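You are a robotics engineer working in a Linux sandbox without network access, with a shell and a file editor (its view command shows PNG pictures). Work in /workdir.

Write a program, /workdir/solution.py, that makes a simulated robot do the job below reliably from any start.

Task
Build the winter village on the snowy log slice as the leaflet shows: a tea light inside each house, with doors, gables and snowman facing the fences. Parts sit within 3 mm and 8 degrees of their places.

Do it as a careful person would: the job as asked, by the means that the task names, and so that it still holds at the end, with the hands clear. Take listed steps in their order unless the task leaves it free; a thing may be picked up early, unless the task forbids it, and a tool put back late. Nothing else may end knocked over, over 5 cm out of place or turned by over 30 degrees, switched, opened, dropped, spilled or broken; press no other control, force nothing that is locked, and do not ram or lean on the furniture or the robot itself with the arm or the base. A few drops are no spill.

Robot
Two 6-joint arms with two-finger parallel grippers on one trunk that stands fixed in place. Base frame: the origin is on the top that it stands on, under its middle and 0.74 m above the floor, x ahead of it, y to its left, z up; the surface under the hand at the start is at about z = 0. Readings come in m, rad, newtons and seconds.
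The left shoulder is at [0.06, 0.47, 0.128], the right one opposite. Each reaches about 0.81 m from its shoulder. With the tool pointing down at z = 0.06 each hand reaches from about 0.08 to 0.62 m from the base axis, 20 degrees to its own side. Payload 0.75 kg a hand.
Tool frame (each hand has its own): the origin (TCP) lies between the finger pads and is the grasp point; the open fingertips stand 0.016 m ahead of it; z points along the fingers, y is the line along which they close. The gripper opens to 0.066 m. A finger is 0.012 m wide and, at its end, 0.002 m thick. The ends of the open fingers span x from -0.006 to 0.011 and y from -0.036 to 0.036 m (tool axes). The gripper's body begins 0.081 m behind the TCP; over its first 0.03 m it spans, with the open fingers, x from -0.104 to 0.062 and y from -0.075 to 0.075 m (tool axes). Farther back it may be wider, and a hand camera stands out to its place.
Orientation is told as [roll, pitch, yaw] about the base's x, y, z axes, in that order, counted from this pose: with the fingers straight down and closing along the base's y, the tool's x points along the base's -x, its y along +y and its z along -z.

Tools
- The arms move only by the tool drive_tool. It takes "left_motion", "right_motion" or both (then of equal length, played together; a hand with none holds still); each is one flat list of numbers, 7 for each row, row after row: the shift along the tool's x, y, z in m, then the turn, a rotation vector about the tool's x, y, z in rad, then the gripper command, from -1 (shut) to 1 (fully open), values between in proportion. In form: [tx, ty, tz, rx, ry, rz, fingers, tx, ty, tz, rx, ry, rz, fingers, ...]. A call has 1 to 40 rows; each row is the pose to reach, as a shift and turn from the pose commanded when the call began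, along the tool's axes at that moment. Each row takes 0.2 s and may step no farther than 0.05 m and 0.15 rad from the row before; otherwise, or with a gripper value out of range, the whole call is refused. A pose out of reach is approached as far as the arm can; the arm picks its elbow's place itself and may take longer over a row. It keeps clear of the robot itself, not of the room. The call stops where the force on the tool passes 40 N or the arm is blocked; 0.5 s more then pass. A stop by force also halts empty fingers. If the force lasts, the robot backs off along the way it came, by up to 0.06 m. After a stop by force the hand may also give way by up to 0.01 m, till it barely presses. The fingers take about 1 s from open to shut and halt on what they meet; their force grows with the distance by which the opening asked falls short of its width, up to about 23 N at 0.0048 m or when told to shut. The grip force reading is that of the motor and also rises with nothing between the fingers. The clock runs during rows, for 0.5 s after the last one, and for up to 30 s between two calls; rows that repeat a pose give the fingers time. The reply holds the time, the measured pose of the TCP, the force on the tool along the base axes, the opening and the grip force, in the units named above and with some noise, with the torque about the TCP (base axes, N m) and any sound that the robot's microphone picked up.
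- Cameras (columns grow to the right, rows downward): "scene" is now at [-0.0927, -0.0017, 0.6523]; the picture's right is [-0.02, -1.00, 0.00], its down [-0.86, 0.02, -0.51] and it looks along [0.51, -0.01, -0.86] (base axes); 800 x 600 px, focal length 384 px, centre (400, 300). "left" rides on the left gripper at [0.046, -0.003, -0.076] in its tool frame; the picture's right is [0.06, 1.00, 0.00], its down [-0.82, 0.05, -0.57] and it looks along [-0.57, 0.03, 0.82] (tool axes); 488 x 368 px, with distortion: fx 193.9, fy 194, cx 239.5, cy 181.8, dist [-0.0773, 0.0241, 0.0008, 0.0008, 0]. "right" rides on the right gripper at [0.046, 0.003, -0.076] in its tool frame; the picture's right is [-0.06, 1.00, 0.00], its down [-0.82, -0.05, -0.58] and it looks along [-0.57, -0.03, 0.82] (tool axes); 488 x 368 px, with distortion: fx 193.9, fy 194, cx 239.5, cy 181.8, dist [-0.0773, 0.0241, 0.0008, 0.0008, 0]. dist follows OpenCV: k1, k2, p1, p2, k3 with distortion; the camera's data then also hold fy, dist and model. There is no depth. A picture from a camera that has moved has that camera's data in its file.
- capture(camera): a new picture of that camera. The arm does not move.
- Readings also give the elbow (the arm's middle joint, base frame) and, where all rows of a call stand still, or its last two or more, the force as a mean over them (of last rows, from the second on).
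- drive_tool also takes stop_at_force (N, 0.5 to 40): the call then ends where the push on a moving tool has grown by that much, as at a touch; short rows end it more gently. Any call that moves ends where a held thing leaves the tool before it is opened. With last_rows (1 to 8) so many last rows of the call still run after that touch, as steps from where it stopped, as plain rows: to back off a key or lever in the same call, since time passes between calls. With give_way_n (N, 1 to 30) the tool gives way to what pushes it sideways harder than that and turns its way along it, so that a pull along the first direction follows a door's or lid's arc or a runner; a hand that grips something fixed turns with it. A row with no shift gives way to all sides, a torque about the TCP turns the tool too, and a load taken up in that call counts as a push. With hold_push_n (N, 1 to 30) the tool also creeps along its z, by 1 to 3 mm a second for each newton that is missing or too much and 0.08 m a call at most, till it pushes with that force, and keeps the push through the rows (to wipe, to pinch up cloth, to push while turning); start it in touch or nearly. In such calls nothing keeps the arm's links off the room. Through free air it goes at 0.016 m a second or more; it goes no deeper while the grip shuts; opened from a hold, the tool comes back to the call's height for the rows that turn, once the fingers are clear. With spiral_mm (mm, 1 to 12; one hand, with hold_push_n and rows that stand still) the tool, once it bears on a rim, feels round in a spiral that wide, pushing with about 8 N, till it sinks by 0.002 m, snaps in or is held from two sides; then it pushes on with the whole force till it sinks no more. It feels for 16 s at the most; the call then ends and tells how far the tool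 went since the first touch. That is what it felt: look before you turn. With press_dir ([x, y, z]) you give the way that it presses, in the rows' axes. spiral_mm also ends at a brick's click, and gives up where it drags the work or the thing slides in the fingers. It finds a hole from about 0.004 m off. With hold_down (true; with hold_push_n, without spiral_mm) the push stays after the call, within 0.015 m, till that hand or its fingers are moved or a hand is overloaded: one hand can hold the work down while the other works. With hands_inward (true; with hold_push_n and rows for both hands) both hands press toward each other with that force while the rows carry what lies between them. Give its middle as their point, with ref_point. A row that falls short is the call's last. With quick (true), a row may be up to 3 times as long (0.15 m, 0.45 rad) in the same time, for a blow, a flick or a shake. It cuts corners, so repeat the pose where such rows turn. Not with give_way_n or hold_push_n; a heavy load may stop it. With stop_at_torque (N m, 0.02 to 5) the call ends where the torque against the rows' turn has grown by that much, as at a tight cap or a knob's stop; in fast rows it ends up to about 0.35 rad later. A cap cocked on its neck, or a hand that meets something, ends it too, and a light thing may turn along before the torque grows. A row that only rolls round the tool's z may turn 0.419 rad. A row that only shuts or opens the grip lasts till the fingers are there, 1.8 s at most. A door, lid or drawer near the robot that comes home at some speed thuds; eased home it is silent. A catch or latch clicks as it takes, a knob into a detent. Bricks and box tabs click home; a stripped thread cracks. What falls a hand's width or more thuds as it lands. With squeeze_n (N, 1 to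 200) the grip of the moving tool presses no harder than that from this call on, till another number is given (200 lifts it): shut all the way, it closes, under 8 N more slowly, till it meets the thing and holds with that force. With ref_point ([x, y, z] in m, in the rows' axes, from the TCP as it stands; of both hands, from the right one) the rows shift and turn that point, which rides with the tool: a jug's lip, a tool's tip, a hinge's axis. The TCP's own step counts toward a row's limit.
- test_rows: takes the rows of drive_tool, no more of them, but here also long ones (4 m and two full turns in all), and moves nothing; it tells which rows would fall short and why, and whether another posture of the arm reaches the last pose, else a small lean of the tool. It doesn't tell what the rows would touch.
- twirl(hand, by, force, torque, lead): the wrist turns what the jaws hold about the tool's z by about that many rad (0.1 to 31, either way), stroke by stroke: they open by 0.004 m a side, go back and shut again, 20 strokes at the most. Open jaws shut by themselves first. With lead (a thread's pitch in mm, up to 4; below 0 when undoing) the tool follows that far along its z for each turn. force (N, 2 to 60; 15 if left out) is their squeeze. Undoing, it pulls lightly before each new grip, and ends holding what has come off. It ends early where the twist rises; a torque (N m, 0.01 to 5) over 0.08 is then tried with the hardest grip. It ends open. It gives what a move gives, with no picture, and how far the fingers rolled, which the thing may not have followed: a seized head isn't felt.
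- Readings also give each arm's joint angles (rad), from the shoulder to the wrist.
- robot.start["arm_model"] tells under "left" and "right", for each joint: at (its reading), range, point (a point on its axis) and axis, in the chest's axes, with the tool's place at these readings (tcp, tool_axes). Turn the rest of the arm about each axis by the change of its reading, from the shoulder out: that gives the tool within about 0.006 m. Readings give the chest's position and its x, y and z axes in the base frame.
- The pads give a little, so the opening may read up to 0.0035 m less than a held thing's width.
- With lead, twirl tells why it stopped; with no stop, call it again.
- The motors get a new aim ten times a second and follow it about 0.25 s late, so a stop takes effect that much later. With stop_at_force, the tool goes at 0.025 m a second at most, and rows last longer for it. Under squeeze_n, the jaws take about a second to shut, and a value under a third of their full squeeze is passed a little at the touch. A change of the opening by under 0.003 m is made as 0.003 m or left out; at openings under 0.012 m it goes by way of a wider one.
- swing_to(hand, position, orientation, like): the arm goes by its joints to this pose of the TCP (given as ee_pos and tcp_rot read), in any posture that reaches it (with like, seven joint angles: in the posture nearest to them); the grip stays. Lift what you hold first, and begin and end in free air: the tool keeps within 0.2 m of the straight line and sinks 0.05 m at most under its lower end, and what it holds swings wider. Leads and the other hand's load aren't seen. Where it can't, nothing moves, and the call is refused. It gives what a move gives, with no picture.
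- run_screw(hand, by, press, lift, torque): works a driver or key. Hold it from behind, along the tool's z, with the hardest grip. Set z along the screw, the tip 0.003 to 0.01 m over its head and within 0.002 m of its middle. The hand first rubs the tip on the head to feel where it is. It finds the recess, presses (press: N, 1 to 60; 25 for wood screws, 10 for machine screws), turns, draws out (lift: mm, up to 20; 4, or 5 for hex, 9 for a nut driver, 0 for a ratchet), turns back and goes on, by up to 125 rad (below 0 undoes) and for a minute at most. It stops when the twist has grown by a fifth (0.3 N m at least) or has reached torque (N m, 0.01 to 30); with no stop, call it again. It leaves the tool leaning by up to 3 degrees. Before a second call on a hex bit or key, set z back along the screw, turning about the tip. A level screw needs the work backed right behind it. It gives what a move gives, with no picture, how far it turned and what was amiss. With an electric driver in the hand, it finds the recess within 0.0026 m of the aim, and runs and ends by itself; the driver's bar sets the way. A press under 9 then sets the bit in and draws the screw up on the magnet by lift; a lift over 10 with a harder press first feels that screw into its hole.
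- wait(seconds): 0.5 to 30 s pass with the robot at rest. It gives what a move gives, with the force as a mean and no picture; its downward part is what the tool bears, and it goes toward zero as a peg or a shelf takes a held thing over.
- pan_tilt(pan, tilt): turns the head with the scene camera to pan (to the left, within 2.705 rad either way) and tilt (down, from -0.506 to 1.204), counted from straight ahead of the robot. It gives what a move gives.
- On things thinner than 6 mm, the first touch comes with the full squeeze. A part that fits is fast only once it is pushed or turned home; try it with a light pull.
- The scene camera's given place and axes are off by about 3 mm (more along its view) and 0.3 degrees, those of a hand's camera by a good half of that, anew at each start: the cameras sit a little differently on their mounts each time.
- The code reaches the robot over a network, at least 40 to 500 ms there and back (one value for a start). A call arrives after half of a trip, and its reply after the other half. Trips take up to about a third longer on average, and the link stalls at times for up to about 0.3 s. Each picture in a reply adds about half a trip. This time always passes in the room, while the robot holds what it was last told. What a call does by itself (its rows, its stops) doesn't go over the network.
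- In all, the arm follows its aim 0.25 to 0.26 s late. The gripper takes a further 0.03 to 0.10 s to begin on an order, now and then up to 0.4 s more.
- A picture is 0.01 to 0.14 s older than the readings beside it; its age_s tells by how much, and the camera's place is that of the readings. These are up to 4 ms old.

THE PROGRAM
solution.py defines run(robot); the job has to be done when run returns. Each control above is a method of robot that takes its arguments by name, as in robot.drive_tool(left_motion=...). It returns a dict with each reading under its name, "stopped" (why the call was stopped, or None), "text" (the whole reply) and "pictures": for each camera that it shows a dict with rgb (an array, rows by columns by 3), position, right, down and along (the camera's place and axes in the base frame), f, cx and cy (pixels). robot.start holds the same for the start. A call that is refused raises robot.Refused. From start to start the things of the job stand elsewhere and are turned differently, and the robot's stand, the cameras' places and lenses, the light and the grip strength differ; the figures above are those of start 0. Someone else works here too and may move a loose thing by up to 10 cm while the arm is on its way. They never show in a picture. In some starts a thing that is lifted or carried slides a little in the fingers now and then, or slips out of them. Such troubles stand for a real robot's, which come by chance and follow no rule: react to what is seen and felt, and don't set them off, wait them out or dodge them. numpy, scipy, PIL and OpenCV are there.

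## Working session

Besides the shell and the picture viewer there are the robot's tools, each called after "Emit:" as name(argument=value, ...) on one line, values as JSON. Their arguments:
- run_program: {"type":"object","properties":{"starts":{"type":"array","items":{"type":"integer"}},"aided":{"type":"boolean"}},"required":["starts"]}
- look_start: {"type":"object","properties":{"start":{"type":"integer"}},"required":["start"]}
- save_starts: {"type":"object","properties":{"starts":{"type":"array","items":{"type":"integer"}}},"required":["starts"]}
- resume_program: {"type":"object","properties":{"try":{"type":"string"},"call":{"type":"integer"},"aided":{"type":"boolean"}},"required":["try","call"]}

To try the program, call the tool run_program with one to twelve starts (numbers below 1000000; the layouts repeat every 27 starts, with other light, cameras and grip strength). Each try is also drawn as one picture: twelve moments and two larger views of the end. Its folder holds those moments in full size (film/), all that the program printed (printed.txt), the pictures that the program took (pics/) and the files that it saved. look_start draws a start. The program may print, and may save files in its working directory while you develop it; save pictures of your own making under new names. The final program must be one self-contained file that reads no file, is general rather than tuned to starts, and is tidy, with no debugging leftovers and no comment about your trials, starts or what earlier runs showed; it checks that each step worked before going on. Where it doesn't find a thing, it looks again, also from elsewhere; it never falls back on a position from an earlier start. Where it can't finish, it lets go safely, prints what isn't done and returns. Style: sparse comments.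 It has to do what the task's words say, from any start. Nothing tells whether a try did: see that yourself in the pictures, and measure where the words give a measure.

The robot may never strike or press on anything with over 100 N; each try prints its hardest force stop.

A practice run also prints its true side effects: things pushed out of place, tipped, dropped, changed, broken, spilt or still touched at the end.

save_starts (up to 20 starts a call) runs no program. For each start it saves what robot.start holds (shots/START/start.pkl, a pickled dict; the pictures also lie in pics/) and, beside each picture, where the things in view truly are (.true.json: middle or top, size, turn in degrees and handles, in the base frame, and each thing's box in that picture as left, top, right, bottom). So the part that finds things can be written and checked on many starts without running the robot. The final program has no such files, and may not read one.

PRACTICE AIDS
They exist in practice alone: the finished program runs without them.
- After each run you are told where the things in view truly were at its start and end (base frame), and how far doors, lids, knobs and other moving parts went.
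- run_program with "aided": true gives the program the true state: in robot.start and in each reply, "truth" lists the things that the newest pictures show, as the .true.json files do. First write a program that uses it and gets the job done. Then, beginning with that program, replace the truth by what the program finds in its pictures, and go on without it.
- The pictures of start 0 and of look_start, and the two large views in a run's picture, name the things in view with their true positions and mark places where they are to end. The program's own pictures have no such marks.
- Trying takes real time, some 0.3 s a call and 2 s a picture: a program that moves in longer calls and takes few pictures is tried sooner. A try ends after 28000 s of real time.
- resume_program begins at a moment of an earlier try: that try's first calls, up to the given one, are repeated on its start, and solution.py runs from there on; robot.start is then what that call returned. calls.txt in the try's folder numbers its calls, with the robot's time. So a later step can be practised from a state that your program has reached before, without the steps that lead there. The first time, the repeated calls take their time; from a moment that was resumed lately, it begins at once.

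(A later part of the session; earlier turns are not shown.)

```bash
cd /workdir && ls && ls src dev runs && wc -l src/*.py && cat build.py && cat src/a_geom.py src/b_models.py
```

```text
build.py
dev
pics
runs
shots
solution.py
src
start0
summ.py
tab.py
dev:
__pycache__
c1.py
c2.py
c3.py
calfit0.py
d1.py
d2.py
d3.py
d4.py
d5.py
dv.py
f2.py
f3.py
f4.py
f5.py
fr.py
gt.py
kin0.py
lib.py
meas0.py
old.py
p1.py
rec.py
slicefit0.py
sv.py
t1.py
t10.py
t11.py
t2.py
t3.py
t4.py
t5.py
t6.py
t7.py
t8.py
t9.py
viz.py
x1.py
x2.py

runs:
002_start1
004_start1
005_start1
006_start1
007_start1
008_start1
009_start0
009_start13
009_start17
009_start23
009_start7
009_start8
010_start1
010_start2

src:
a_geom.py
b_models.py
c_vision.py
d_arm.py
e_space.py
f_grasp.py
g_job.py
   94 src/a_geom.py
  247 src/b_models.py
  362 src/c_vision.py
  183 src/d_arm.py
  101 src/e_space.py
   97 src/f_grasp.py
  263 src/g_job.py
 1347 total
import sys, glob, re
src=''.join(open(f).read() for f in sorted(glob.glob('/workdir/src/[a-z]_*.py'))).rstrip()+'\n'
open('/workdir/dev/lib.py','w').write(src+'\ndef note(*a): print(*a)\n')
mode=sys.argv[1] if len(sys.argv)>1 else ''
if mode=='final':
    src=re.sub(r'(?m)^ *note\(.*\n','',src);open('/workdir/solution.py','w').write(src)
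elif mode:
    open('/workdir/solution.py','w').write(src+open('/workdir/dev/rec.py').read()+(open(f'/workdir/dev/{mode}.py').read() if mode!='dev' else ''))
print(src.count('\n'),'lines')
"""Builds the winter village on the log slice. Lengths are in mm, angles in rad."""
import itertools
from functools import cached_property

import cv2
import numpy as np
from scipy.optimize import least_squares
from scipy.spatial.transform import Rotation

DEG = np.pi / 180
X, Y, Z = np.eye(3)
RANDOM = np.random.default_rng(0)


# ---------------------------------------------------------------- rigid motions

def pose(R=np.eye(3), p=(0, 0, 0)):
    R, p = np.asarray(R, float), np.asarray(p, float)
    T = np.zeros(np.broadcast_shapes(R.shape[:-2], p.shape[:-1]) + (4, 4))
    T[..., :3, :3], T[..., :3, 3], T[..., 3, 3] = R, p, 1
    return T


def rot(v):
    v = np.asarray(v, float)
    return Rotation.from_rotvec(v.reshape(-1, 3)).as_matrix().reshape(v.shape + (3,))


def turn(axis, angle):
    return pose(rot(np.multiply.outer(angle, axis)))


def shift(p):
    return pose(p=p)


def inv(T):
    R = np.swapaxes(T[..., :3, :3], -1, -2)
    return pose(R, -(R @ T[..., :3, 3:])[..., 0])


def apply(T, P):
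    return P @ np.swapaxes(T[..., :3, :3], -1, -2) + T[..., None, :3, 3]


def point(T, p):
    return T[..., :3, :3] @ p + T[..., :3, 3]


def from_twist(v):
    return pose(rot(v[..., 3:]), v[..., :3])


def twist(T):
    return np.r_[T[:3, 3], Rotation.from_matrix(T[:3, :3]).as_rotvec()]


def offset(A, B, at):
    """How a point of frame A has to shift, and the frame to turn, to get to B."""
    R = B[..., :3, :3] @ np.swapaxes(A[..., :3, :3], -1, -2)
    return np.concatenate([point(B, at) - point(A, at), Rotation.from_matrix(R).as_rotvec()], -1)


def norm(v):
    return np.linalg.norm(v, axis=-1)


def unit(v):
    return v / np.maximum(norm(v), 1e-9)[..., None]


def spread(*s):
    """Standard deviations of a twist: three in mm, three in degrees."""
    return np.r_[s[:3], np.multiply(s[3:], DEG)]


def tilt_of(T):
    return np.arccos(np.clip(T[..., 2, 2], -1, 1))


def yaw_of(T):
    return np.arctan2(T[..., 1, 0] - T[..., 0, 1], T[..., 0, 0] + T[..., 1, 1])


def facing(direction):
    """The least turn that takes z to this direction."""
    return turn(unit(np.cross(Z, direction) + 1e-8 * X), np.arccos(np.clip(direction[2], -1, 1)))


def circle(n):
    a = np.arange(n) * 2 * np.pi / n
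    return np.c_[np.cos(a), np.sin(a)]


# ---------------------------------------------------------------- shapes

(BOARD, TABLE, WHITE, CREAM, SNOW, RED, BLUE, YELLOW, BLACK, BARK, RUST, WOOD, HOLE, FIR, TEAL, GREEN, ORANGE, DARK,
 OTHER) = range(19)

# In log units: brightness, red over blue and green over both; their spreads; the slopes between them.
PALETTE = np.float32([
    [4.8, -.112, -.004, .28, .034, .014, -.06, -.012, 0], [4.7, .162, -.011, .42, .048, .015, -.05, -.02, 0],
    [5.45, .012, .003, .38, .044, .014, -.046, -.013, .07], [5.1, .092, .02, .42, .04, .014, -.054, -.007, .1],
    [5.8, .005, -.004, .26, .04, .015, -.05, -.018, 0], [4.35, .78, -.345, .42, .19, .046, -.155, .013, -.37],
    [4.5, -.55, -.012, .42, .19, .028, .06, .007, -.04], [5.1, .52, .125, .4, .15, .036, -.11, .014, .25],
    [4, 0, -.01, .32, .08, .02, 0, 0, 0], [4.2, .235, -.034, .32, .085, .018, .1, 0, -.03],
    [4.6, .49, -.036, .3, .075, .016, -.09, 0, .066], [5.05, .41, .023, .42, .13, .021, -.077, 0, .077],
    [5.25, .31, .03, .38, .08, .015, .066, .01, .138], [4.2, -.039, .144, .42, .05, .056, 0, -.022, -.14],
    [4.3, -.33, .225, .5, .13, .03, -.1, -.025, -.457], [4.7, -.39, .3, .35, .1, .025, -.2, -.033, -.44],
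    [5, .7, 0, .38, .2, .04, 0, 0, 0], [4, .22, .04, .3, .13, .08, 0, .04, -.2], [4.6, 0, 0, 1, .4, .2, 0, 0, 0]])
BOARD_RGB = np.array([100, 107, 115])
TELLING = np.float32([{YELLOW: 2.5, BLACK: .5}.get(material, 1) for material in range(len(PALETTE))])
SCATTER = np.arange(1, 301)[:, None] * [.7548777, .5698403] % 1
DIRECTIONS = (turn(Z, np.arange(140) * 2.399963) @ turn(Y, np.arccos(np.linspace(.993, -.993, 140))))[:, :3, 2]


def cast(quads, rays):
    """Depth and index of the nearest face on each ray from the origin."""
    normal = np.cross(quads[:, 2] - quads[:, 0], quads[:, 3] - quads[:, 1])
    offset = (normal * quads[:, 0]).sum(1)
    front = np.flatnonzero(offset < 0)
    if not len(front) or not len(rays):
        return np.full(len(rays), np.inf), np.zeros(len(rays), int)
    q, rays = quads[front], rays.astype(np.float32)
    sides = np.cross(q, np.roll(q, -1, 1)).astype(np.float32)
    near = rays @ (normal[front] / offset[front, None]).astype(np.float32).T
    for k in range(4):
        near *= rays @ sides[:, k].T <= 0
    best = near.argmax(1)
    near = near[np.arange(len(rays)), best]
    return np.where(near > 0, 1 / np.maximum(near, 1e-9), np.inf), front[best]


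class Mesh:
    """Quads with their material and, for painted marks, the material beneath."""

    def __init__(self, *groups, trust=1.):
        self.trust = trust
        faces = [f for g in groups for f in g]
        self.quads = np.array([f[0] for f in faces], float)
        self.material = np.array([f[1] for f in faces])
        self.beneath = np.array([f[2] for f in faces])
        self.corners = np.unique(self.quads.reshape(-1, 3).round(2), axis=0)
        self.centre = (self.corners.min(0) + self.corners.max(0)) / 2
        self.radius = norm(self.corners - self.centre).max()
        self.normal = unit(np.cross(self.quads[:, 2] - self.quads[:, 0], self.quads[:, 3] - self.quads[:, 1]))
        self.solid = self.quads[self.beneath < 0]

    @cached_property
    def edges(self):
        """Directed edges: their ends, their face, the face across them and whether they show face-on."""
        owner = {}
        for f, quad in enumerate(self.quads.round(2).tolist()):
            for a, b in zip(quad, quad[1:] + quad[:1]):
                if a != b:
                    owner[tuple(a), tuple(b)] = f
        face = np.array(list(owner.values()))
        twin = np.array([owner.get((b, a), -1) for a, b in owner])
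        crease = (self.normal[face] * self.normal[twin]).sum(1) < .7
        sharp = (twin < 0) | (face < twin) & (crease | (self.material[face] != self.material[twin]))
        return np.array(list(owner)), face, twin, sharp

    @cached_property
    def skin(self):
        """Points all over the surface, some 3 mm apart."""
        points = []
        for a, b, c, d in self.solid:
            u = np.linspace(0, 1, 2 + int(max(norm(b - a), norm(c - d)) / 2.5))[:, None, None]
            v = np.linspace(0, 1, 2 + int(max(norm(d - a), norm(c - b)) / 2.5))[:, None]
            points.append(((1 - v) * (a + u * (b - a)) + v * (d + u * (c - d))).reshape(-1, 3))
        return thinned(np.concatenate([self.corners] + points), 2)

    @cached_property
    def looks(self):
        """From each of the directions: evenly spread points that show, their materials and the area in view."""
        points, materials, areas = [], [], []
        for direction in DIRECTIONS:
            eye = shift(self.centre + 900 * direction) @ facing(-direction)
            quads = apply(inv(eye), self.quads)
            flat_view = (quads[..., :2] / quads[..., 2:]).reshape(-1, 2)
            rays = level(flat_view.min(0) + SCATTER * np.ptp(flat_view, axis=0), 1)
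            depth, face = cast(quads, rays)
            hit = np.resize(np.flatnonzero(depth < np.inf), 72)
            points.append(apply(eye, rays[hit] * depth[hit, None]))
            materials.append(self.material[face[hit]])
            areas.append((depth < np.inf).mean() * np.ptp(flat_view, axis=0).prod() * 900 ** 2)
        return np.float32(points), np.array(materials), np.array(areas)


def thinned(points, cell):
    return points[np.unique(np.floor(points / cell), axis=0, return_index=True)[1]]


def moved(faces, T):
    return [(apply(T, np.array(q, float)), m, b) for q, m, b in faces]


def around(faces, quarters):
    return [f for k in quarters for f in moved(faces, turn(Z, k * np.pi / 2))]


def skinned(rings, materials):
    """Faces between successive anticlockwise rings."""
    return [(np.array([a[i - 1], a[i], b[i], b[i - 1]]), m, -1)
            for a, b, m in zip(rings, rings[1:], materials) for i in range(len(a))]


def flat(ring, material, beneath=-1):
    return [([ring[0], ring[i], ring[i + 1], ring[min(i + 2, len(ring) - 1)]], material, beneath)
            for i in range(1, len(ring) - 1, 2)]


def level(outline, z):
    return np.c_[outline, np.full(len(outline), z)]


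SQUARE = np.array([[1., 1], [-1, 1], [-1, -1], [1, -1]])
ROUND = circle(20) * 1.008
OVAL = circle(12) * 1.02


def loft(outline, material, *profile):
    """A body whose outline is scaled along (size, height[, material from there on]) steps."""
    materials = list(itertools.accumulate(profile, lambda m, p: p[2] if len(p) > 2 else m, initial=material))[1:]
    rings = [level(outline * p[0], p[1]) for p in profile]
    faces = skinned(rings, materials)
    if (rings[0] != rings[-1]).any():
        faces += flat(rings[0][::-1], material) + flat(rings[-1], materials[-1])
    return faces


def block(material, x, y, z, top=None):
    outline = SQUARE * np.r_[np.diff(x), np.diff(y)] / 2 + [np.mean(x), np.mean(y)]
    return loft(outline, material, (1, z[0]), (1, z[1], material if top is None else top))


def upright(outline, x):
    """An anticlockwise (y, z) outline on the plane at x."""
    return np.c_[np.full(len(outline), x), outline]


def plate(outline, half, material, face=None):
    rings = [upright(outline, -half), upright(outline, half)]
    face = material if face is None else face
    return skinned(rings, [material]) + flat(rings[0][::-1], face) + flat(rings[1], face)


def mark(outline, size, at, x, material, beneath):
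    return flat(upright(outline * size + at, x + .05), material, beneath)


def ball(radius, height, angles):
    return [(radius * np.cos(a * DEG), height + radius * np.sin(a * DEG)) for a in angles]


def house_mesh(colour):
    def windows(y):
        return [f for s in (-y, y) for f in mark(OVAL if colour == CREAM else SQUARE, (5.2, 5.8), (s, 27.7), 24, YELLOW, colour)]
    return Mesh(loft(SQUARE, colour, (21, 0), (24, 0), (24, 46), (21, 46), (21, 0)), around(windows(9.6), (0, 1, 3)),
                around(windows(15.4) + mark(SQUARE, (6.5, 13), (0, 16), 24, DARK, colour), [2]))


def roof_mesh(colour):
    slab = plate(np.array([[27.8, 6], [29.3, 7.8], [0, 39.5], [0, 36.3]]), 25.5, WHITE)
    return Mesh(loft(SQUARE, WOOD, (20.4, 0), (20.4, 6)), plate(np.array([[-27.5, 6], [27.5, 6], [0, 36]]), 25, WHITE, colour),
                around(slab + mark(OVAL, (5, 5), (0, 17), 25, YELLOW, colour), (0, 2)))


def fir_mesh(colour, radius, height):
    return Mesh(loft(ROUND, WOOD, (8, 0), (8, 17.5)),
                loft(OVAL, colour, (.7 * radius, 21), (radius, 25), (.6 * radius, .5 * height + 12), (1.5, height)), trust=.5)


def snowman_mesh():
    nose = moved(loft(circle(6), ORANGE, (1.8, 7.5), (.4, 16.5)), shift([0, 0, 42]) @ turn(Y, -np.pi / 2))
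    return Mesh(nose, loft(ROUND, WHITE, (10, 0), *ball(12.7, 22.5, (-38, -12, 12, 36, 56)), (7.1, 34, RED), (8.8, 34.5),
                           (8.8, 36), (7, 36.6, WHITE), *ball(8.7, 42, (-12, 10)), (7.7, 46, BLACK), (9.3, 46.1),
                           (9.3, 47.5), (6.2, 47.6), (6.2, 57)))


def fence_mesh():
    picket = loft(SQUARE, RUST, ((2, 3), 11), ((2, 3), 30.5), ((2, .1), 34))
    picket = [(q, WOOD if np.cross(q[2] - q[0], q[3] - q[1])[2] > 1 else m, b) for q, m, b in picket]
    return Mesh(block(RUST, (-2, 2), (-28, 28), (0, 11)), *[moved(picket, shift(y * Y)) for y in range(-25, 26, 10)],
                *[block(RUST, (-1.9, 1.9), (-22, 22), z) for z in ((14.5, 18), (25, 28))])


MESHES = {
    'tea light': Mesh(loft(ROUND, WHITE, (17.5, 0), (17.5, 20)),
                      loft(OVAL, YELLOW, (2, 22), (3.7, 26), (3.4, 30), (1, 36))),
    'red house': house_mesh(RED), 'white house': house_mesh(CREAM), 'blue house': house_mesh(BLUE),
    'red roof': roof_mesh(RED), 'white roof': roof_mesh(CREAM), 'blue roof': roof_mesh(BLUE),
    'tower': Mesh(loft(SQUARE, CREAM, (13, 0), (13, 84.5)), loft(SQUARE, WOOD, (5, 84.5), (5, 91)),
                  around(mark(OVAL, (7, 7), (0, 74), 13, BLUE, CREAM)
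                         + mark(OVAL, (4.2, 7.5), (0, 50), 13, YELLOW, CREAM), range(4))),
    'spire': Mesh(loft(SQUARE, DARK, (14.5, 0), (14.5, 12, GREEN), (7, 21), (.8, 52)),
                  loft(OVAL, YELLOW, *ball(2.4, 54.5, (-70, -25, 25, 70)))),
    'green fir': fir_mesh(FIR, 18, 85), 'teal fir': fir_mesh(TEAL, 14.5, 62),
    'lamp': Mesh(loft(OVAL, BLACK, (6.9, 0), (6.9, 13), (2, 22), (2, 51), (5.5, 53, YELLOW), (7.5, 68, BLACK), (8.5, 68.1),
                      (.5, 75))),
    'snowman': snowman_mesh(), 'fence': fence_mesh(),
}

# The slice's frame is at the middle of its top; x points away from the fences.
SLICE_SIZE, SLICE_HEIGHT, BOARD_HEIGHT, RACK_HEIGHT = np.array([110, 155]), 30, 12, 20
RECESSES = {
    'red': ((20, 88), SQUARE * 24.8), 'white': ((60, 12), SQUARE * 24.8), 'blue': ((18, -94), SQUARE * 24.8),
    'tower': ((68, -42), SQUARE * 13.6), 'back': ((76, 68), ROUND * 8.5), 'left': ((-36, 112), ROUND * 8.5),
    'right': ((-42, -108), ROUND * 8.5), 'lamp': ((-16, -30), ROUND * 7.5), 'snowman': ((-20, 22), ROUND * 10.5),
    'left slot': ((-72, 48), SQUARE * (2.55, 28.6)), 'right slot': ((-72, -48), SQUARE * (2.55, 28.6)),
}
SNOW_LINE = circle(36) * SLICE_SIZE * (.97 + .022 * circle(36)[:, :1])
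SLICE = Mesh(loft(circle(36) * SLICE_SIZE + [2, 0], BARK, (1, -SLICE_HEIGHT), (1, -.05, WOOD)), flat(level(SNOW_LINE, 0), SNOW, WOOD), trust=.03)
HOLES = Mesh(*[flat(level(outline + at, .05), HOLE, SNOW) for at, outline in RECESSES.values()])

# The board's frame is on the table, under the middle of the slice's place.
BOARD_X, BOARD_Y = (-170, 150), (-400, 400)
RACKS = (((-132, -108), (-383, -217)), ((-28, 8), (-288, -188)), ((-38, -2), (187, 223)), ((-28, 8), (257, 293)))
BOARD_MESH = Mesh(block(WOOD, BOARD_X, BOARD_Y, (0, BOARD_HEIGHT), BOARD), *[block(WOOD, *r, (BOARD_HEIGHT, RACK_HEIGHT)) for r in RACKS], trust=.5)

LEAFLET = Mesh(moved(block(WHITE, (0, 3), (-215, 215), (0, 304)), shift([173, 0, 0]) @ turn(Y, 24 * DEG)), trust=0)
TABLE_MESH = Mesh(block(TABLE, (-430, 350), (-640, 630), (-5, 0)), trust=0)
ARM_BASES = Mesh(*[moved(loft(OVAL, OTHER, (104, 0), (104, 22), (80, 23), (80, 95), (60, 100), (60, 200)), shift([60, y, 0]))
                   for y in (-470, 470)], loft(OVAL, OTHER, (48, 0), (48, 20), (26, 25), (26, 300)))

# The hand, in the tool's frame; PAD is the middle of the finger pads.
FINGER = Mesh(skinned([np.array([[x1, y1, z], [x0, y1, z], [x0, 0, z], [x1, 0, z]]) for z, x0, x1, y1 in (
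    (-81, -25, 21, 24), (-56, -33, 31, 24), (-40, -28, 22, 23), (-20, -18, 14, 17), (0, -9, 11, 9), (16.5, -2, 8, 2))],
    [OTHER] * 5))
HAND = Mesh(block(OTHER, (-38, 25), (-75, 75), (-110, -81)), block(OTHER, (30, 62), (-22, 22), (-110, -70)),
            block(OTHER, (-115, -30), (-27, 27), (-145, -95)), block(OTHER, (-38, 38), (-38, 38), (-230, -110)))
FINGER_POINTS = np.r_[thinned(FINGER.skin[FINGER.skin[:, 2] > -10], 4), thinned(FINGER.skin, 9), FINGER.corners]
HAND_POINTS = np.r_[thinned(HAND.skin, 18), HAND.corners]
PAD, OPEN = np.array([3, 0, 10.5]), 66


def both(finger, width):
    one = finger + np.multiply.outer(width, Y / 2)[..., None, :]
    return np.concatenate([one, one * [1, -1, 1]], np.ndim(width))
```

```bash
cd /workdir && cat src/c_vision.py
```

```text
# ---------------------------------------------------------------- pictures

class View:
    """A picture without its lens distortion, and the camera's pose."""

    def __init__(self, picture, T, blockers=()):
        self.T, self.f, self.mid = T, picture['f'], np.array([picture['cx'], picture['cy']])
        self.rgb = np.ascontiguousarray(picture['rgb'])
        self.size = np.array(self.rgb.shape[1::-1])
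        if picture.get('dist') is not None:
            given, plain = (np.array([[self.f, 0, self.mid[0]], [0, fy, self.mid[1]], [0, 0, 1]])
                            for fy in (picture['fy'], self.f))
            maps = cv2.initUndistortRectifyMap(given, np.array(picture['dist']), None, plain, tuple(self.size), cv2.CV_32FC1)
            self.rgb = cv2.remap(self.rgb, *maps, cv2.INTER_CUBIC)
        self.grey = self.rgb.astype(np.float32)
        self.free = np.zeros(self.rgb.shape[:2], np.uint8)
        self.free[3:-3, 3:-3] = 1
        self.colours = None
        for quads in blockers:
            self.block(quads)

    def pixels(self, P):
        """Where points in the camera's frame lie in the picture."""
        return P[..., :2] * (self.f / np.maximum(P[..., 2:], 3)) + self.mid

    def rays(self, uv):
        return np.c_[(uv - self.mid) / self.f, np.ones(len(uv))]

    def index(self, uv):
        ij = np.clip(uv + .5, 0, self.size - 1).astype(np.int32)
        return ij[..., 1] * self.size[0] + ij[..., 0]

    def shows(self, P):
        P = apply(inv(self.T), P)
        return (self.free.ravel()[self.index(self.pixels(P))] > 0) & (P[..., 2] > 10)

    def cover(self, quads, grow=0):
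        mask = np.zeros_like(self.free)
        quads = apply(inv(self.T), quads)
        for q in np.clip(self.pixels(quads[quads[..., 2].max(1) > 3]), -2e4, 2e4):
            cv2.fillConvexPoly(mask, (q * 8).astype(np.int32), 1, shift=3)
        return cv2.dilate(mask, np.ones((2 * grow + 1,) * 2, np.uint8)) > 0

    def block(self, quads):
        self.free[self.cover(quads, 3)] = 0

    def classify(self, board_points):
        """How well each pixel suits each material, with the board as the measure of light and colour cast."""
        seen = board_points[self.shows(board_points)]
        pixels = self.grey.reshape(-1, 3)
        samples = pixels[self.index(self.pixels(apply(inv(self.T), seen)))]
        samples = samples[(samples[:, 2] > 1.04 * samples[:, 0]) & (samples[:, 1] < 215)]
        gain = np.median(samples, 0) / BOARD_RGB if len(samples) > 12 else np.full(3, np.percentile(pixels, 85) / 240)
        r, g, b = np.log(cv2.GaussianBlur(self.grey, (0, 0), .6).reshape(-1, 3) / gain.astype(np.float32) + 20).T
        shade = np.where(pixels[:, 1] > 245, 5.7, (r + g + b) / 3), r - b, g - (r + b) / 2
        odds = []
        for row in PALETTE:
            light, warm, green = (feature - mean for feature, mean in zip(shade, row))
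            far = (light / row[3]) ** 2 + ((warm - row[6] * light) / row[4]) ** 2
            far = 1 + (far + ((green - row[7] * light - row[8] * warm) / row[5]) ** 2) / 5
            odds.append(row[3:6].prod() ** -.6 / (far * far * far))
        self.colours = np.minimum(400 * np.array(odds) / np.max(odds, 0), 255).astype(np.uint8)
        self.known = self.colours[[BOARD, TABLE]].max(0)
        self.depth = np.where(self.free.ravel(), 5000, -5000).astype(np.int16)

    def suits(self, material, at):
        return self.colours[material, at] * np.float32(1 / 255)

    def trace(self, mesh, T, at):
        """The depth and the face of a body at these pixels."""
        return cast(apply(inv(self.T) @ T, mesh.quads), self.rays(np.c_[at % self.size[0], at // self.size[0]]))

    def explain(self, mesh, T):
        """Marks the pixels that this body accounts for, and what it hides."""
        at = np.flatnonzero(self.cover(apply(T, mesh.quads), 1))
        for part in np.array_split(at, 1 + len(at) // 8000):
            self.depth[part] = np.minimum(self.depth[part], self.trace(mesh, T, part)[0])
        self.known[at] = np.maximum(self.known[at], self.colours[:, at][np.unique(mesh.material)].max(0))


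def faces_before(view, bodies, rays):
    """The solid faces, in the camera's frame, of those bodies that may lie on the rays."""
    axis = unit(unit(rays).mean(0))
    cone = np.arccos(np.clip(unit(rays) @ axis, -1, 1)).max()
    faces = [np.zeros((0, 4, 3))]
    for mesh, T in bodies:
        T = inv(view.T) @ T
        centre = point(T, mesh.centre)
        if np.arccos(unit(centre) @ axis * .999999) < cone + np.arcsin(min(1, mesh.radius / norm(centre))) * 1.05:
            faces.append(apply(T, mesh.solid))
    return np.concatenate(faces)


def outline_of(mesh, T, step):
    """Points (camera frame) on the edges that face the camera, their direction, span and the materials beside them."""
    ends, face, twin, sharp = mesh.edges
    eye = inv(T)[:3, 3]
    facing = (mesh.normal * unit(eye - mesh.quads[:, 0])).sum(1)
    rim = (facing[twin] <= 0) | (twin < 0)
    drawn = (facing[face] > np.where(twin < 0, .15, 0)) & (rim | sharp & (facing[face] > .08) & (facing[twin] > .08))
    face, twin, rim = face[drawn], twin[drawn], rim[drawn]
    a, b = np.moveaxis(apply(T, ends[drawn]), 1, 0)
    length = norm(unit(a) - unit(b)) / step
    count = np.ceil(length).astype(int)
    i = np.repeat(np.arange(len(a)), count)
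    u = (np.arange(len(i)) - np.repeat(np.cumsum(count) - count, count) + .5) / count[i]
    outer = np.where(rim, mesh.beneath[face], mesh.material[twin])
    return a[i] + u[:, None] * (b - a)[i], (b - a)[i], mesh.trust * length[i] / count[i], mesh.material[face][i], outer[i]


class Contour:
    """The visible edges of bodies in a view, and the picture's edges that lie near each of their points."""

    def __init__(self, view, bodies, others, reach):
        camera = inv(view.T)
        found = [outline_of(mesh, camera @ T, (3 if mesh.radius < 100 else 5) / view.f) for mesh, T in bodies]
        P, along, span, inner, outer = (np.concatenate(a) for a in zip(*found))
        keep = np.flatnonzero((view.free.ravel()[view.index(view.pixels(P))] > 0) & (P[:, 2] > 10))
        if len(keep):
            rays = P[keep] / P[keep, 2:]
            keep = keep[cast(faces_before(view, bodies + others, rays), rays)[0] > P[keep, 2] - 1.5]
        self.view, self.P, self.span = view, P[keep], span[keep]
        self.inner, self.outer = inner[keep], outer[keep]
        self.uv = view.pixels(self.P)
        tangent = unit(view.pixels(self.P + .01 * unit(along[keep])) - self.uv)
        self.normal = tangent @ [[0, 1], [-1, 0]]
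        self.world = apply(view.T, self.P)
        if len(keep):
            self.scan(tangent, int(np.ceil(reach)))

    def scan(self, tangent, reach):
        view = self.view
        s = np.arange(-reach - 2, reach + 2.1, .5)
        lines = self.uv[:, None] + s[:, None] * self.normal[:, None]
        left, mid, right = (cv2.remap(view.grey, (lines + k * tangent[:, None]).astype(np.float32), None, cv2.INTER_CUBIC)
                            for k in (-1, 0, 1))
        profile = (left + mid + right) / 3
        across = norm(profile[:, 2:] - profile[:, :-2])
        slant = norm(right - left)[:, 1:-1] / 2
        before, peak, after = across[:, 2:-4], across[:, 3:-3], across[:, 4:-2]
        at = view.index(lines)
        free = view.free.ravel()[at]
        is_peak = (peak >= before) & (peak > after) & (free[:, 2:-6] & free[:, 6:-2] > 0)
        self.offset = s[4:-4] + .25 * (before - after) / np.minimum(before - 2 * peak + after, -1e-6) * is_peak
        # Bright faces glare over their edges.
        near, far = profile[:, 2:-6, 1], profile[:, 6:-2, 1]
        self.offset += .3 * (far - near) / (far + near + 1) + .15 * np.sign(far - near) * (np.maximum(far, near) > 250)
        floor = 3 + .025 * norm(profile[:, 4:-4])
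        self.strength = is_peak * peak ** 2 / (peak ** 2 + floor ** 2 + 4 * slant[:, 3:-3] ** 2)
        if view.colours is not None:
            inner, outer = (view.suits(m[:, None], at) for m in (self.inner, self.outer))
            a, b = np.s_[:, 1:-7], np.s_[:, 7:-1]
            fits = np.where((self.inner == self.outer)[:, None], .6 * np.minimum(inner[a], inner[b]),
                            np.maximum(inner[a] * (1 - .7 * inner[b]), (self.outer >= 0)[:, None] * outer[b] * (1 - .7 * outer[a])))
            self.strength *= .2 + .8 * fits

    def errors(self, M, width):
        """After the motion M: the points, how far the matching edges lie from them, and how well they match."""
        world = apply(M, self.world)
        P = apply(inv(self.view.T), world)
        gap = self.offset - ((self.view.pixels(P) - self.uv) * self.normal).sum(1)[:, None]
        weight = self.strength ** 2 * np.exp(-.5 * (gap / width) ** 2)
        total = weight.sum(1)
        slope = np.c_[self.normal, -(self.normal * P[:, :2]).sum(1) / P[:, 2]] * (self.view.f / P[:, 2:])
        return world, slope @ self.view.T[:3, :3].T, (weight * gap).sum(1) / (total + 1e-9), total / (total + .06)


def refine(bodies, views, sigma, frame=None, others=(), widths=(5, 2.5, 1.3, .8), start=np.eye(4)):
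    """Moves rigidly joined bodies onto the pictures' edges; sigma tells how far they may be off, in a frame.
    Returns the motion and what the pictures tell about it."""
    frame = shift(point(bodies[0][1], bodies[0][0].centre)) if frame is None else frame
    M, seen = start, np.zeros((6, 6))
    for width in widths:
        contours = [Contour(v, [(mesh, M @ T) for mesh, T in bodies], list(others), 2.2 * width) for v in views]
        base = inv(M)
        for _ in range(4):
            seen, pull = np.zeros((6, 6)), np.zeros(6)
            for c in contours:
                if len(c.P):
                    world, slope, gap, weight = c.errors(M @ base, width)
                    slope = slope @ frame[:3, :3]
                    J = np.c_[slope, np.cross(apply(inv(frame), world), slope)]
                    weight = weight * c.span / (.3 + width ** 2)
                    seen += J.T @ (J * weight[:, None])
                    pull += J.T @ (gap * weight)
            step = np.linalg.solve(seen + np.diag(sigma ** -2), pull - twist(inv(frame) @ M @ frame) / sigma ** 2)
            M = frame @ from_twist(step) @ inv(frame) @ M
    return M, seen


def climb(score, sigma, rounds=6, count=300):
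    """The best-scoring twist, found by sampling ever closer around the good ones."""
    mean, best = np.zeros(len(sigma)), np.zeros(len(sigma))
    for _ in range(rounds):
        tried = np.r_[[best], mean + RANDOM.standard_normal((count, len(sigma))) * sigma]
        good = tried[np.argsort(-score(tried))[:count // 8]]
        mean, best, sigma = good.mean(0), good[0], .25 * sigma + .75 * good.std(0)
    return best


def align_camera(view, bodies, sigma):
    """Corrects the view's pose by fixed bodies: by colour, then by edges. Returns what the edges tell of it."""
    rays = view.rays(np.argwhere(view.free[::10, ::10])[:, ::-1] * 10.)
    depth, face = cast(np.concatenate([apply(inv(view.T) @ T, mesh.quads) for mesh, T in bodies]), rays)
    hit = np.isfinite(depth)
    P, material = rays[hit] * depth[hit, None], np.concatenate([mesh.material for mesh, _ in bodies])[face[hit]]
    material = np.where(material == SNOW, WHITE, material)
    weight = 1 / np.sqrt(np.bincount(material)[material] + 20)

    def score(v):
        at = view.index(view.pixels(apply(from_twist(v), P)))
        return np.where(view.free.ravel()[at], view.suits(material, at), .5) @ weight

    start = view.T @ from_twist(climb(score, sigma * [.3, .3, .3, 1, 1, 1])) @ inv(view.T)
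    M, seen = refine(bodies, [view], sigma, view.T, widths=(6, 4, 2.5, 1.3, .8), start=start)
    view.T = inv(M) @ view.T
    return seen


# ---------------------------------------------------------------- finding things

def evidence(mesh, T, views, count=72):
    """For each pose, the area of the pictures that the body would newly account for."""
    points, materials, areas = mesh.looks
    gain = np.zeros(len(T))
    for view in views:
        C = np.float32(inv(view.T) @ T)
        centre = point(C, mesh.centre)
        i = np.flatnonzero((abs(view.pixels(centre) - view.mid) < .6 * view.size).all(1) & (centre[:, 2] > 30))
        look = (-(centre[i, None] @ C[i, :3, :3])[:, 0] @ DIRECTIONS.T).argmax(1)
        P = apply(C[i], points[look, :count])
        at = view.index(view.pixels(P))
        seen = view.depth[at] > P[..., 2] - 12
        weight = areas[look] * np.minimum(1, view.f * 1.6 / centre[i, 2])
        material = materials[look, :count]
        suits, known = view.suits(material, at), view.known[at] * np.float32(1 / 255)
        gain[i] += weight * (seen * TELLING[material] * (suits * (1 - known) - .5 * known * (1 - suits))).mean(1)
    return gain


def occupied(views, spots):
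    """Those of the spots where most views show something that is not yet accounted for."""
    odd, seen = np.zeros((2, len(spots)))
    for view in views:
        P = apply(inv(view.T), spots)
        at = view.index(view.pixels(P))
        shown = (view.depth[at] > P[:, 2]) & (P[:, 2] > 30)
        odd, seen = odd + shown * (view.known[at] < 128), seen + shown
    return spots[odd > .5 * seen + .2]


def varied(T, mesh, count):
    """The first of these poses that differ from one another, only a few for one place."""
    centres, upright, open_, kept = point(T, mesh.centre), T[:, 2, 2] > .9999, np.ones(len(T), bool), []
    crowd = np.zeros(len(T))
    while len(kept) < count and open_.any():
        i = open_.argmax()
        near = norm(centres - centres[i]) < 24
        crowd += near
        open_ &= (crowd < 3 + count // 12) & ~(near & (T[:, :3, 2] @ T[i, :3, 2] > .75) & (upright == upright[i]))
        kept.append(i)
    return T[kept]


def search(mesh, views, spots, ground):
    """The best poses of a body, bred from random ways to rest on the spots."""
    count, feet = 5000, thinned(mesh.corners, 10)
    lean = RANDOM.choice([0, 0, 0, 0, 20, 33, 90, 90, 103, 135, 180], count) * DEG
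    spin = RANDOM.integers(0, 4, count) * np.pi / 2 + (lean < 1) * RANDOM.uniform(0, 2, count)
    T = (shift(RANDOM.choice(spots, count) * [1, 1, -9]) @ turn(Z, RANDOM.uniform(0, 2 * np.pi, count)) @ turn(Y, lean)
         @ turn(Z, spin) @ shift(-mesh.centre))
    for keep, step, detail in ((48, 1, 18), (36, .9, 24), (24, .7, 36), (18, .6, 36), (12, .5, 48), (11, .4, 72),
                               (9, .25, 72), (8, .15, 72), (8, 0, 72)):
        P = apply(T, feet)
        floor = np.minimum(ground.height(P), BOARD_HEIGHT + SLICE_HEIGHT)
        sunk = (floor - P[..., 2]).max(1)
        T[:, 2, 3] += sunk - np.clip(sunk, -5, np.where(floor.max(1) > BOARD_HEIGHT, 10, 2))
        order = np.argsort(-evidence(mesh, T, views, detail) * (1 + .04 * T[:, 2, 2] + .04 * (T[:, 2, 2] > .9999)))
        T = varied(T[order], mesh, keep)
        if step:
            T = np.tile(T, (max(20, 360 // keep), 1, 1))
            change = RANDOM.standard_normal((len(T), 6)) * spread(6, 6, 4, 14, 14, 30) * step
            change *= RANDOM.random(change.shape) < [.7, .7, .5, .4, .4, .6]
            change[:keep] = 0
            centre = shift(point(T, mesh.centre))
            T = centre @ from_twist(change) @ inv(centre) @ T
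    return T


def agreement(bodies, views, others=()):
    """The length of the bodies' edges that the views confirm, and the length that should show."""
    found = due = 1e-6
    for view in views:
        contour = Contour(view, bodies, list(others), 2)
        if len(contour.P):
            found, due = found + contour.span @ contour.errors(np.eye(4), .7)[3], due + contour.span.sum()
    return np.array([found, due])


def likeness(mesh, T, views):
    """How well the pictures' colours suit the body, in log units."""
    total = 0
    for view in views:
        at = np.flatnonzero(view.cover(apply(T, mesh.solid), 1))
        depth, face = view.trace(mesh, T, at)
        seen = depth < view.depth[at] + 6
        suits = view.suits(mesh.material[face[seen]], at[seen])
        total += np.log(.1 + suits).sum() + .8 * seen.sum()
    return total


def fitted(mesh, T, views, others, ground):
    """The pose that the edges give, upright where that suits nearly as well, and the share of edges confirmed."""
    views = [v for v in views if v.shows(point(T, mesh.centre)[None])[0]]
    T = refine([(mesh, T)], views, spread(4, 4, 4, 8, 8, 10), others=others, widths=(3, 2, 1.3, .8))[0] @ T
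    share = np.divide(*agreement([(mesh, T)], views, others))
    centre = point(T, mesh.centre)
    floor = ground.height(centre)
    floor = BOARD_HEIGHT if floor == RACK_HEIGHT else floor
    if abs(T[2, 2]) > .96 and abs(centre[2] - mesh.centre[2] - floor) < 9:
        up = shift([*centre[:2], floor]) @ turn(Z, np.arctan2(T[1, 0], T[0, 0])) @ shift(mesh.centre * [-1, -1, 0])
        up = refine([(mesh, up)], views, spread(3, 3, .05, .02, .02, 8), others=others, widths=(2, 1.3, .8))[0] @ up
        up_share = np.divide(*agreement([(mesh, up)], views, others)) + .08
        if up_share > share:
            return up, up_share
    return T, share


def find(kinds, views, others, ground):
    """Poses for as many of these kinds of part as show, the clearest first."""
    spots = level(np.mgrid[70:650:5, -580:580:5].reshape(2, -1).T, 0)
    spots[:, 2] = ground.height(spots)
    spots = spots[(spots[:, 2] < 50) & (np.hypot(spots[:, 0] - 60, abs(spots[:, 1]) - 470) > 108)]
    spots = np.concatenate([spots + height * Z for height in (8, 22, 55)])
    left, others, best, found, tried = list(kinds), list(others), {}, [], 0
    while left:
        kind = max(left, key=lambda k: best[k][0] if k in best else np.inf)
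        mesh = MESHES[kind]
        if kind in best and best[kind][0] <= 25:
            if len(found) == tried:
                break
            best, tried = {}, len(found)
        elif kind in best and evidence(mesh, best[kind][2][None], views)[0] > .85 * best[kind][1]:
            T = best.pop(kind)[2]
            kind = max((k for k in left if k.split()[-1] == kind.split()[-1] == 'roof' or k == kind),
                       key=lambda k: likeness(MESHES[k], T, views))
            left.remove(kind)
            found.append((kind, T))
            others.append((MESHES[kind], T))
            for view in views:
                view.explain(MESHES[kind], T)
            continue
        spots = occupied(views, spots)
        best[kind] = 0, 0, None
        for T in search(mesh, views, spots, ground) if len(spots) else ():
            if .36 * evidence(mesh, T[None], views)[0] > best[kind][0]:
                T, share = fitted(mesh, T, views, others, ground)
                gain = evidence(mesh, T[None], views)[0]
                best[kind] = max(best[kind], (gain * np.clip(share - .28, 0, .4), gain, T), key=lambda b: b[0])
    return found
```

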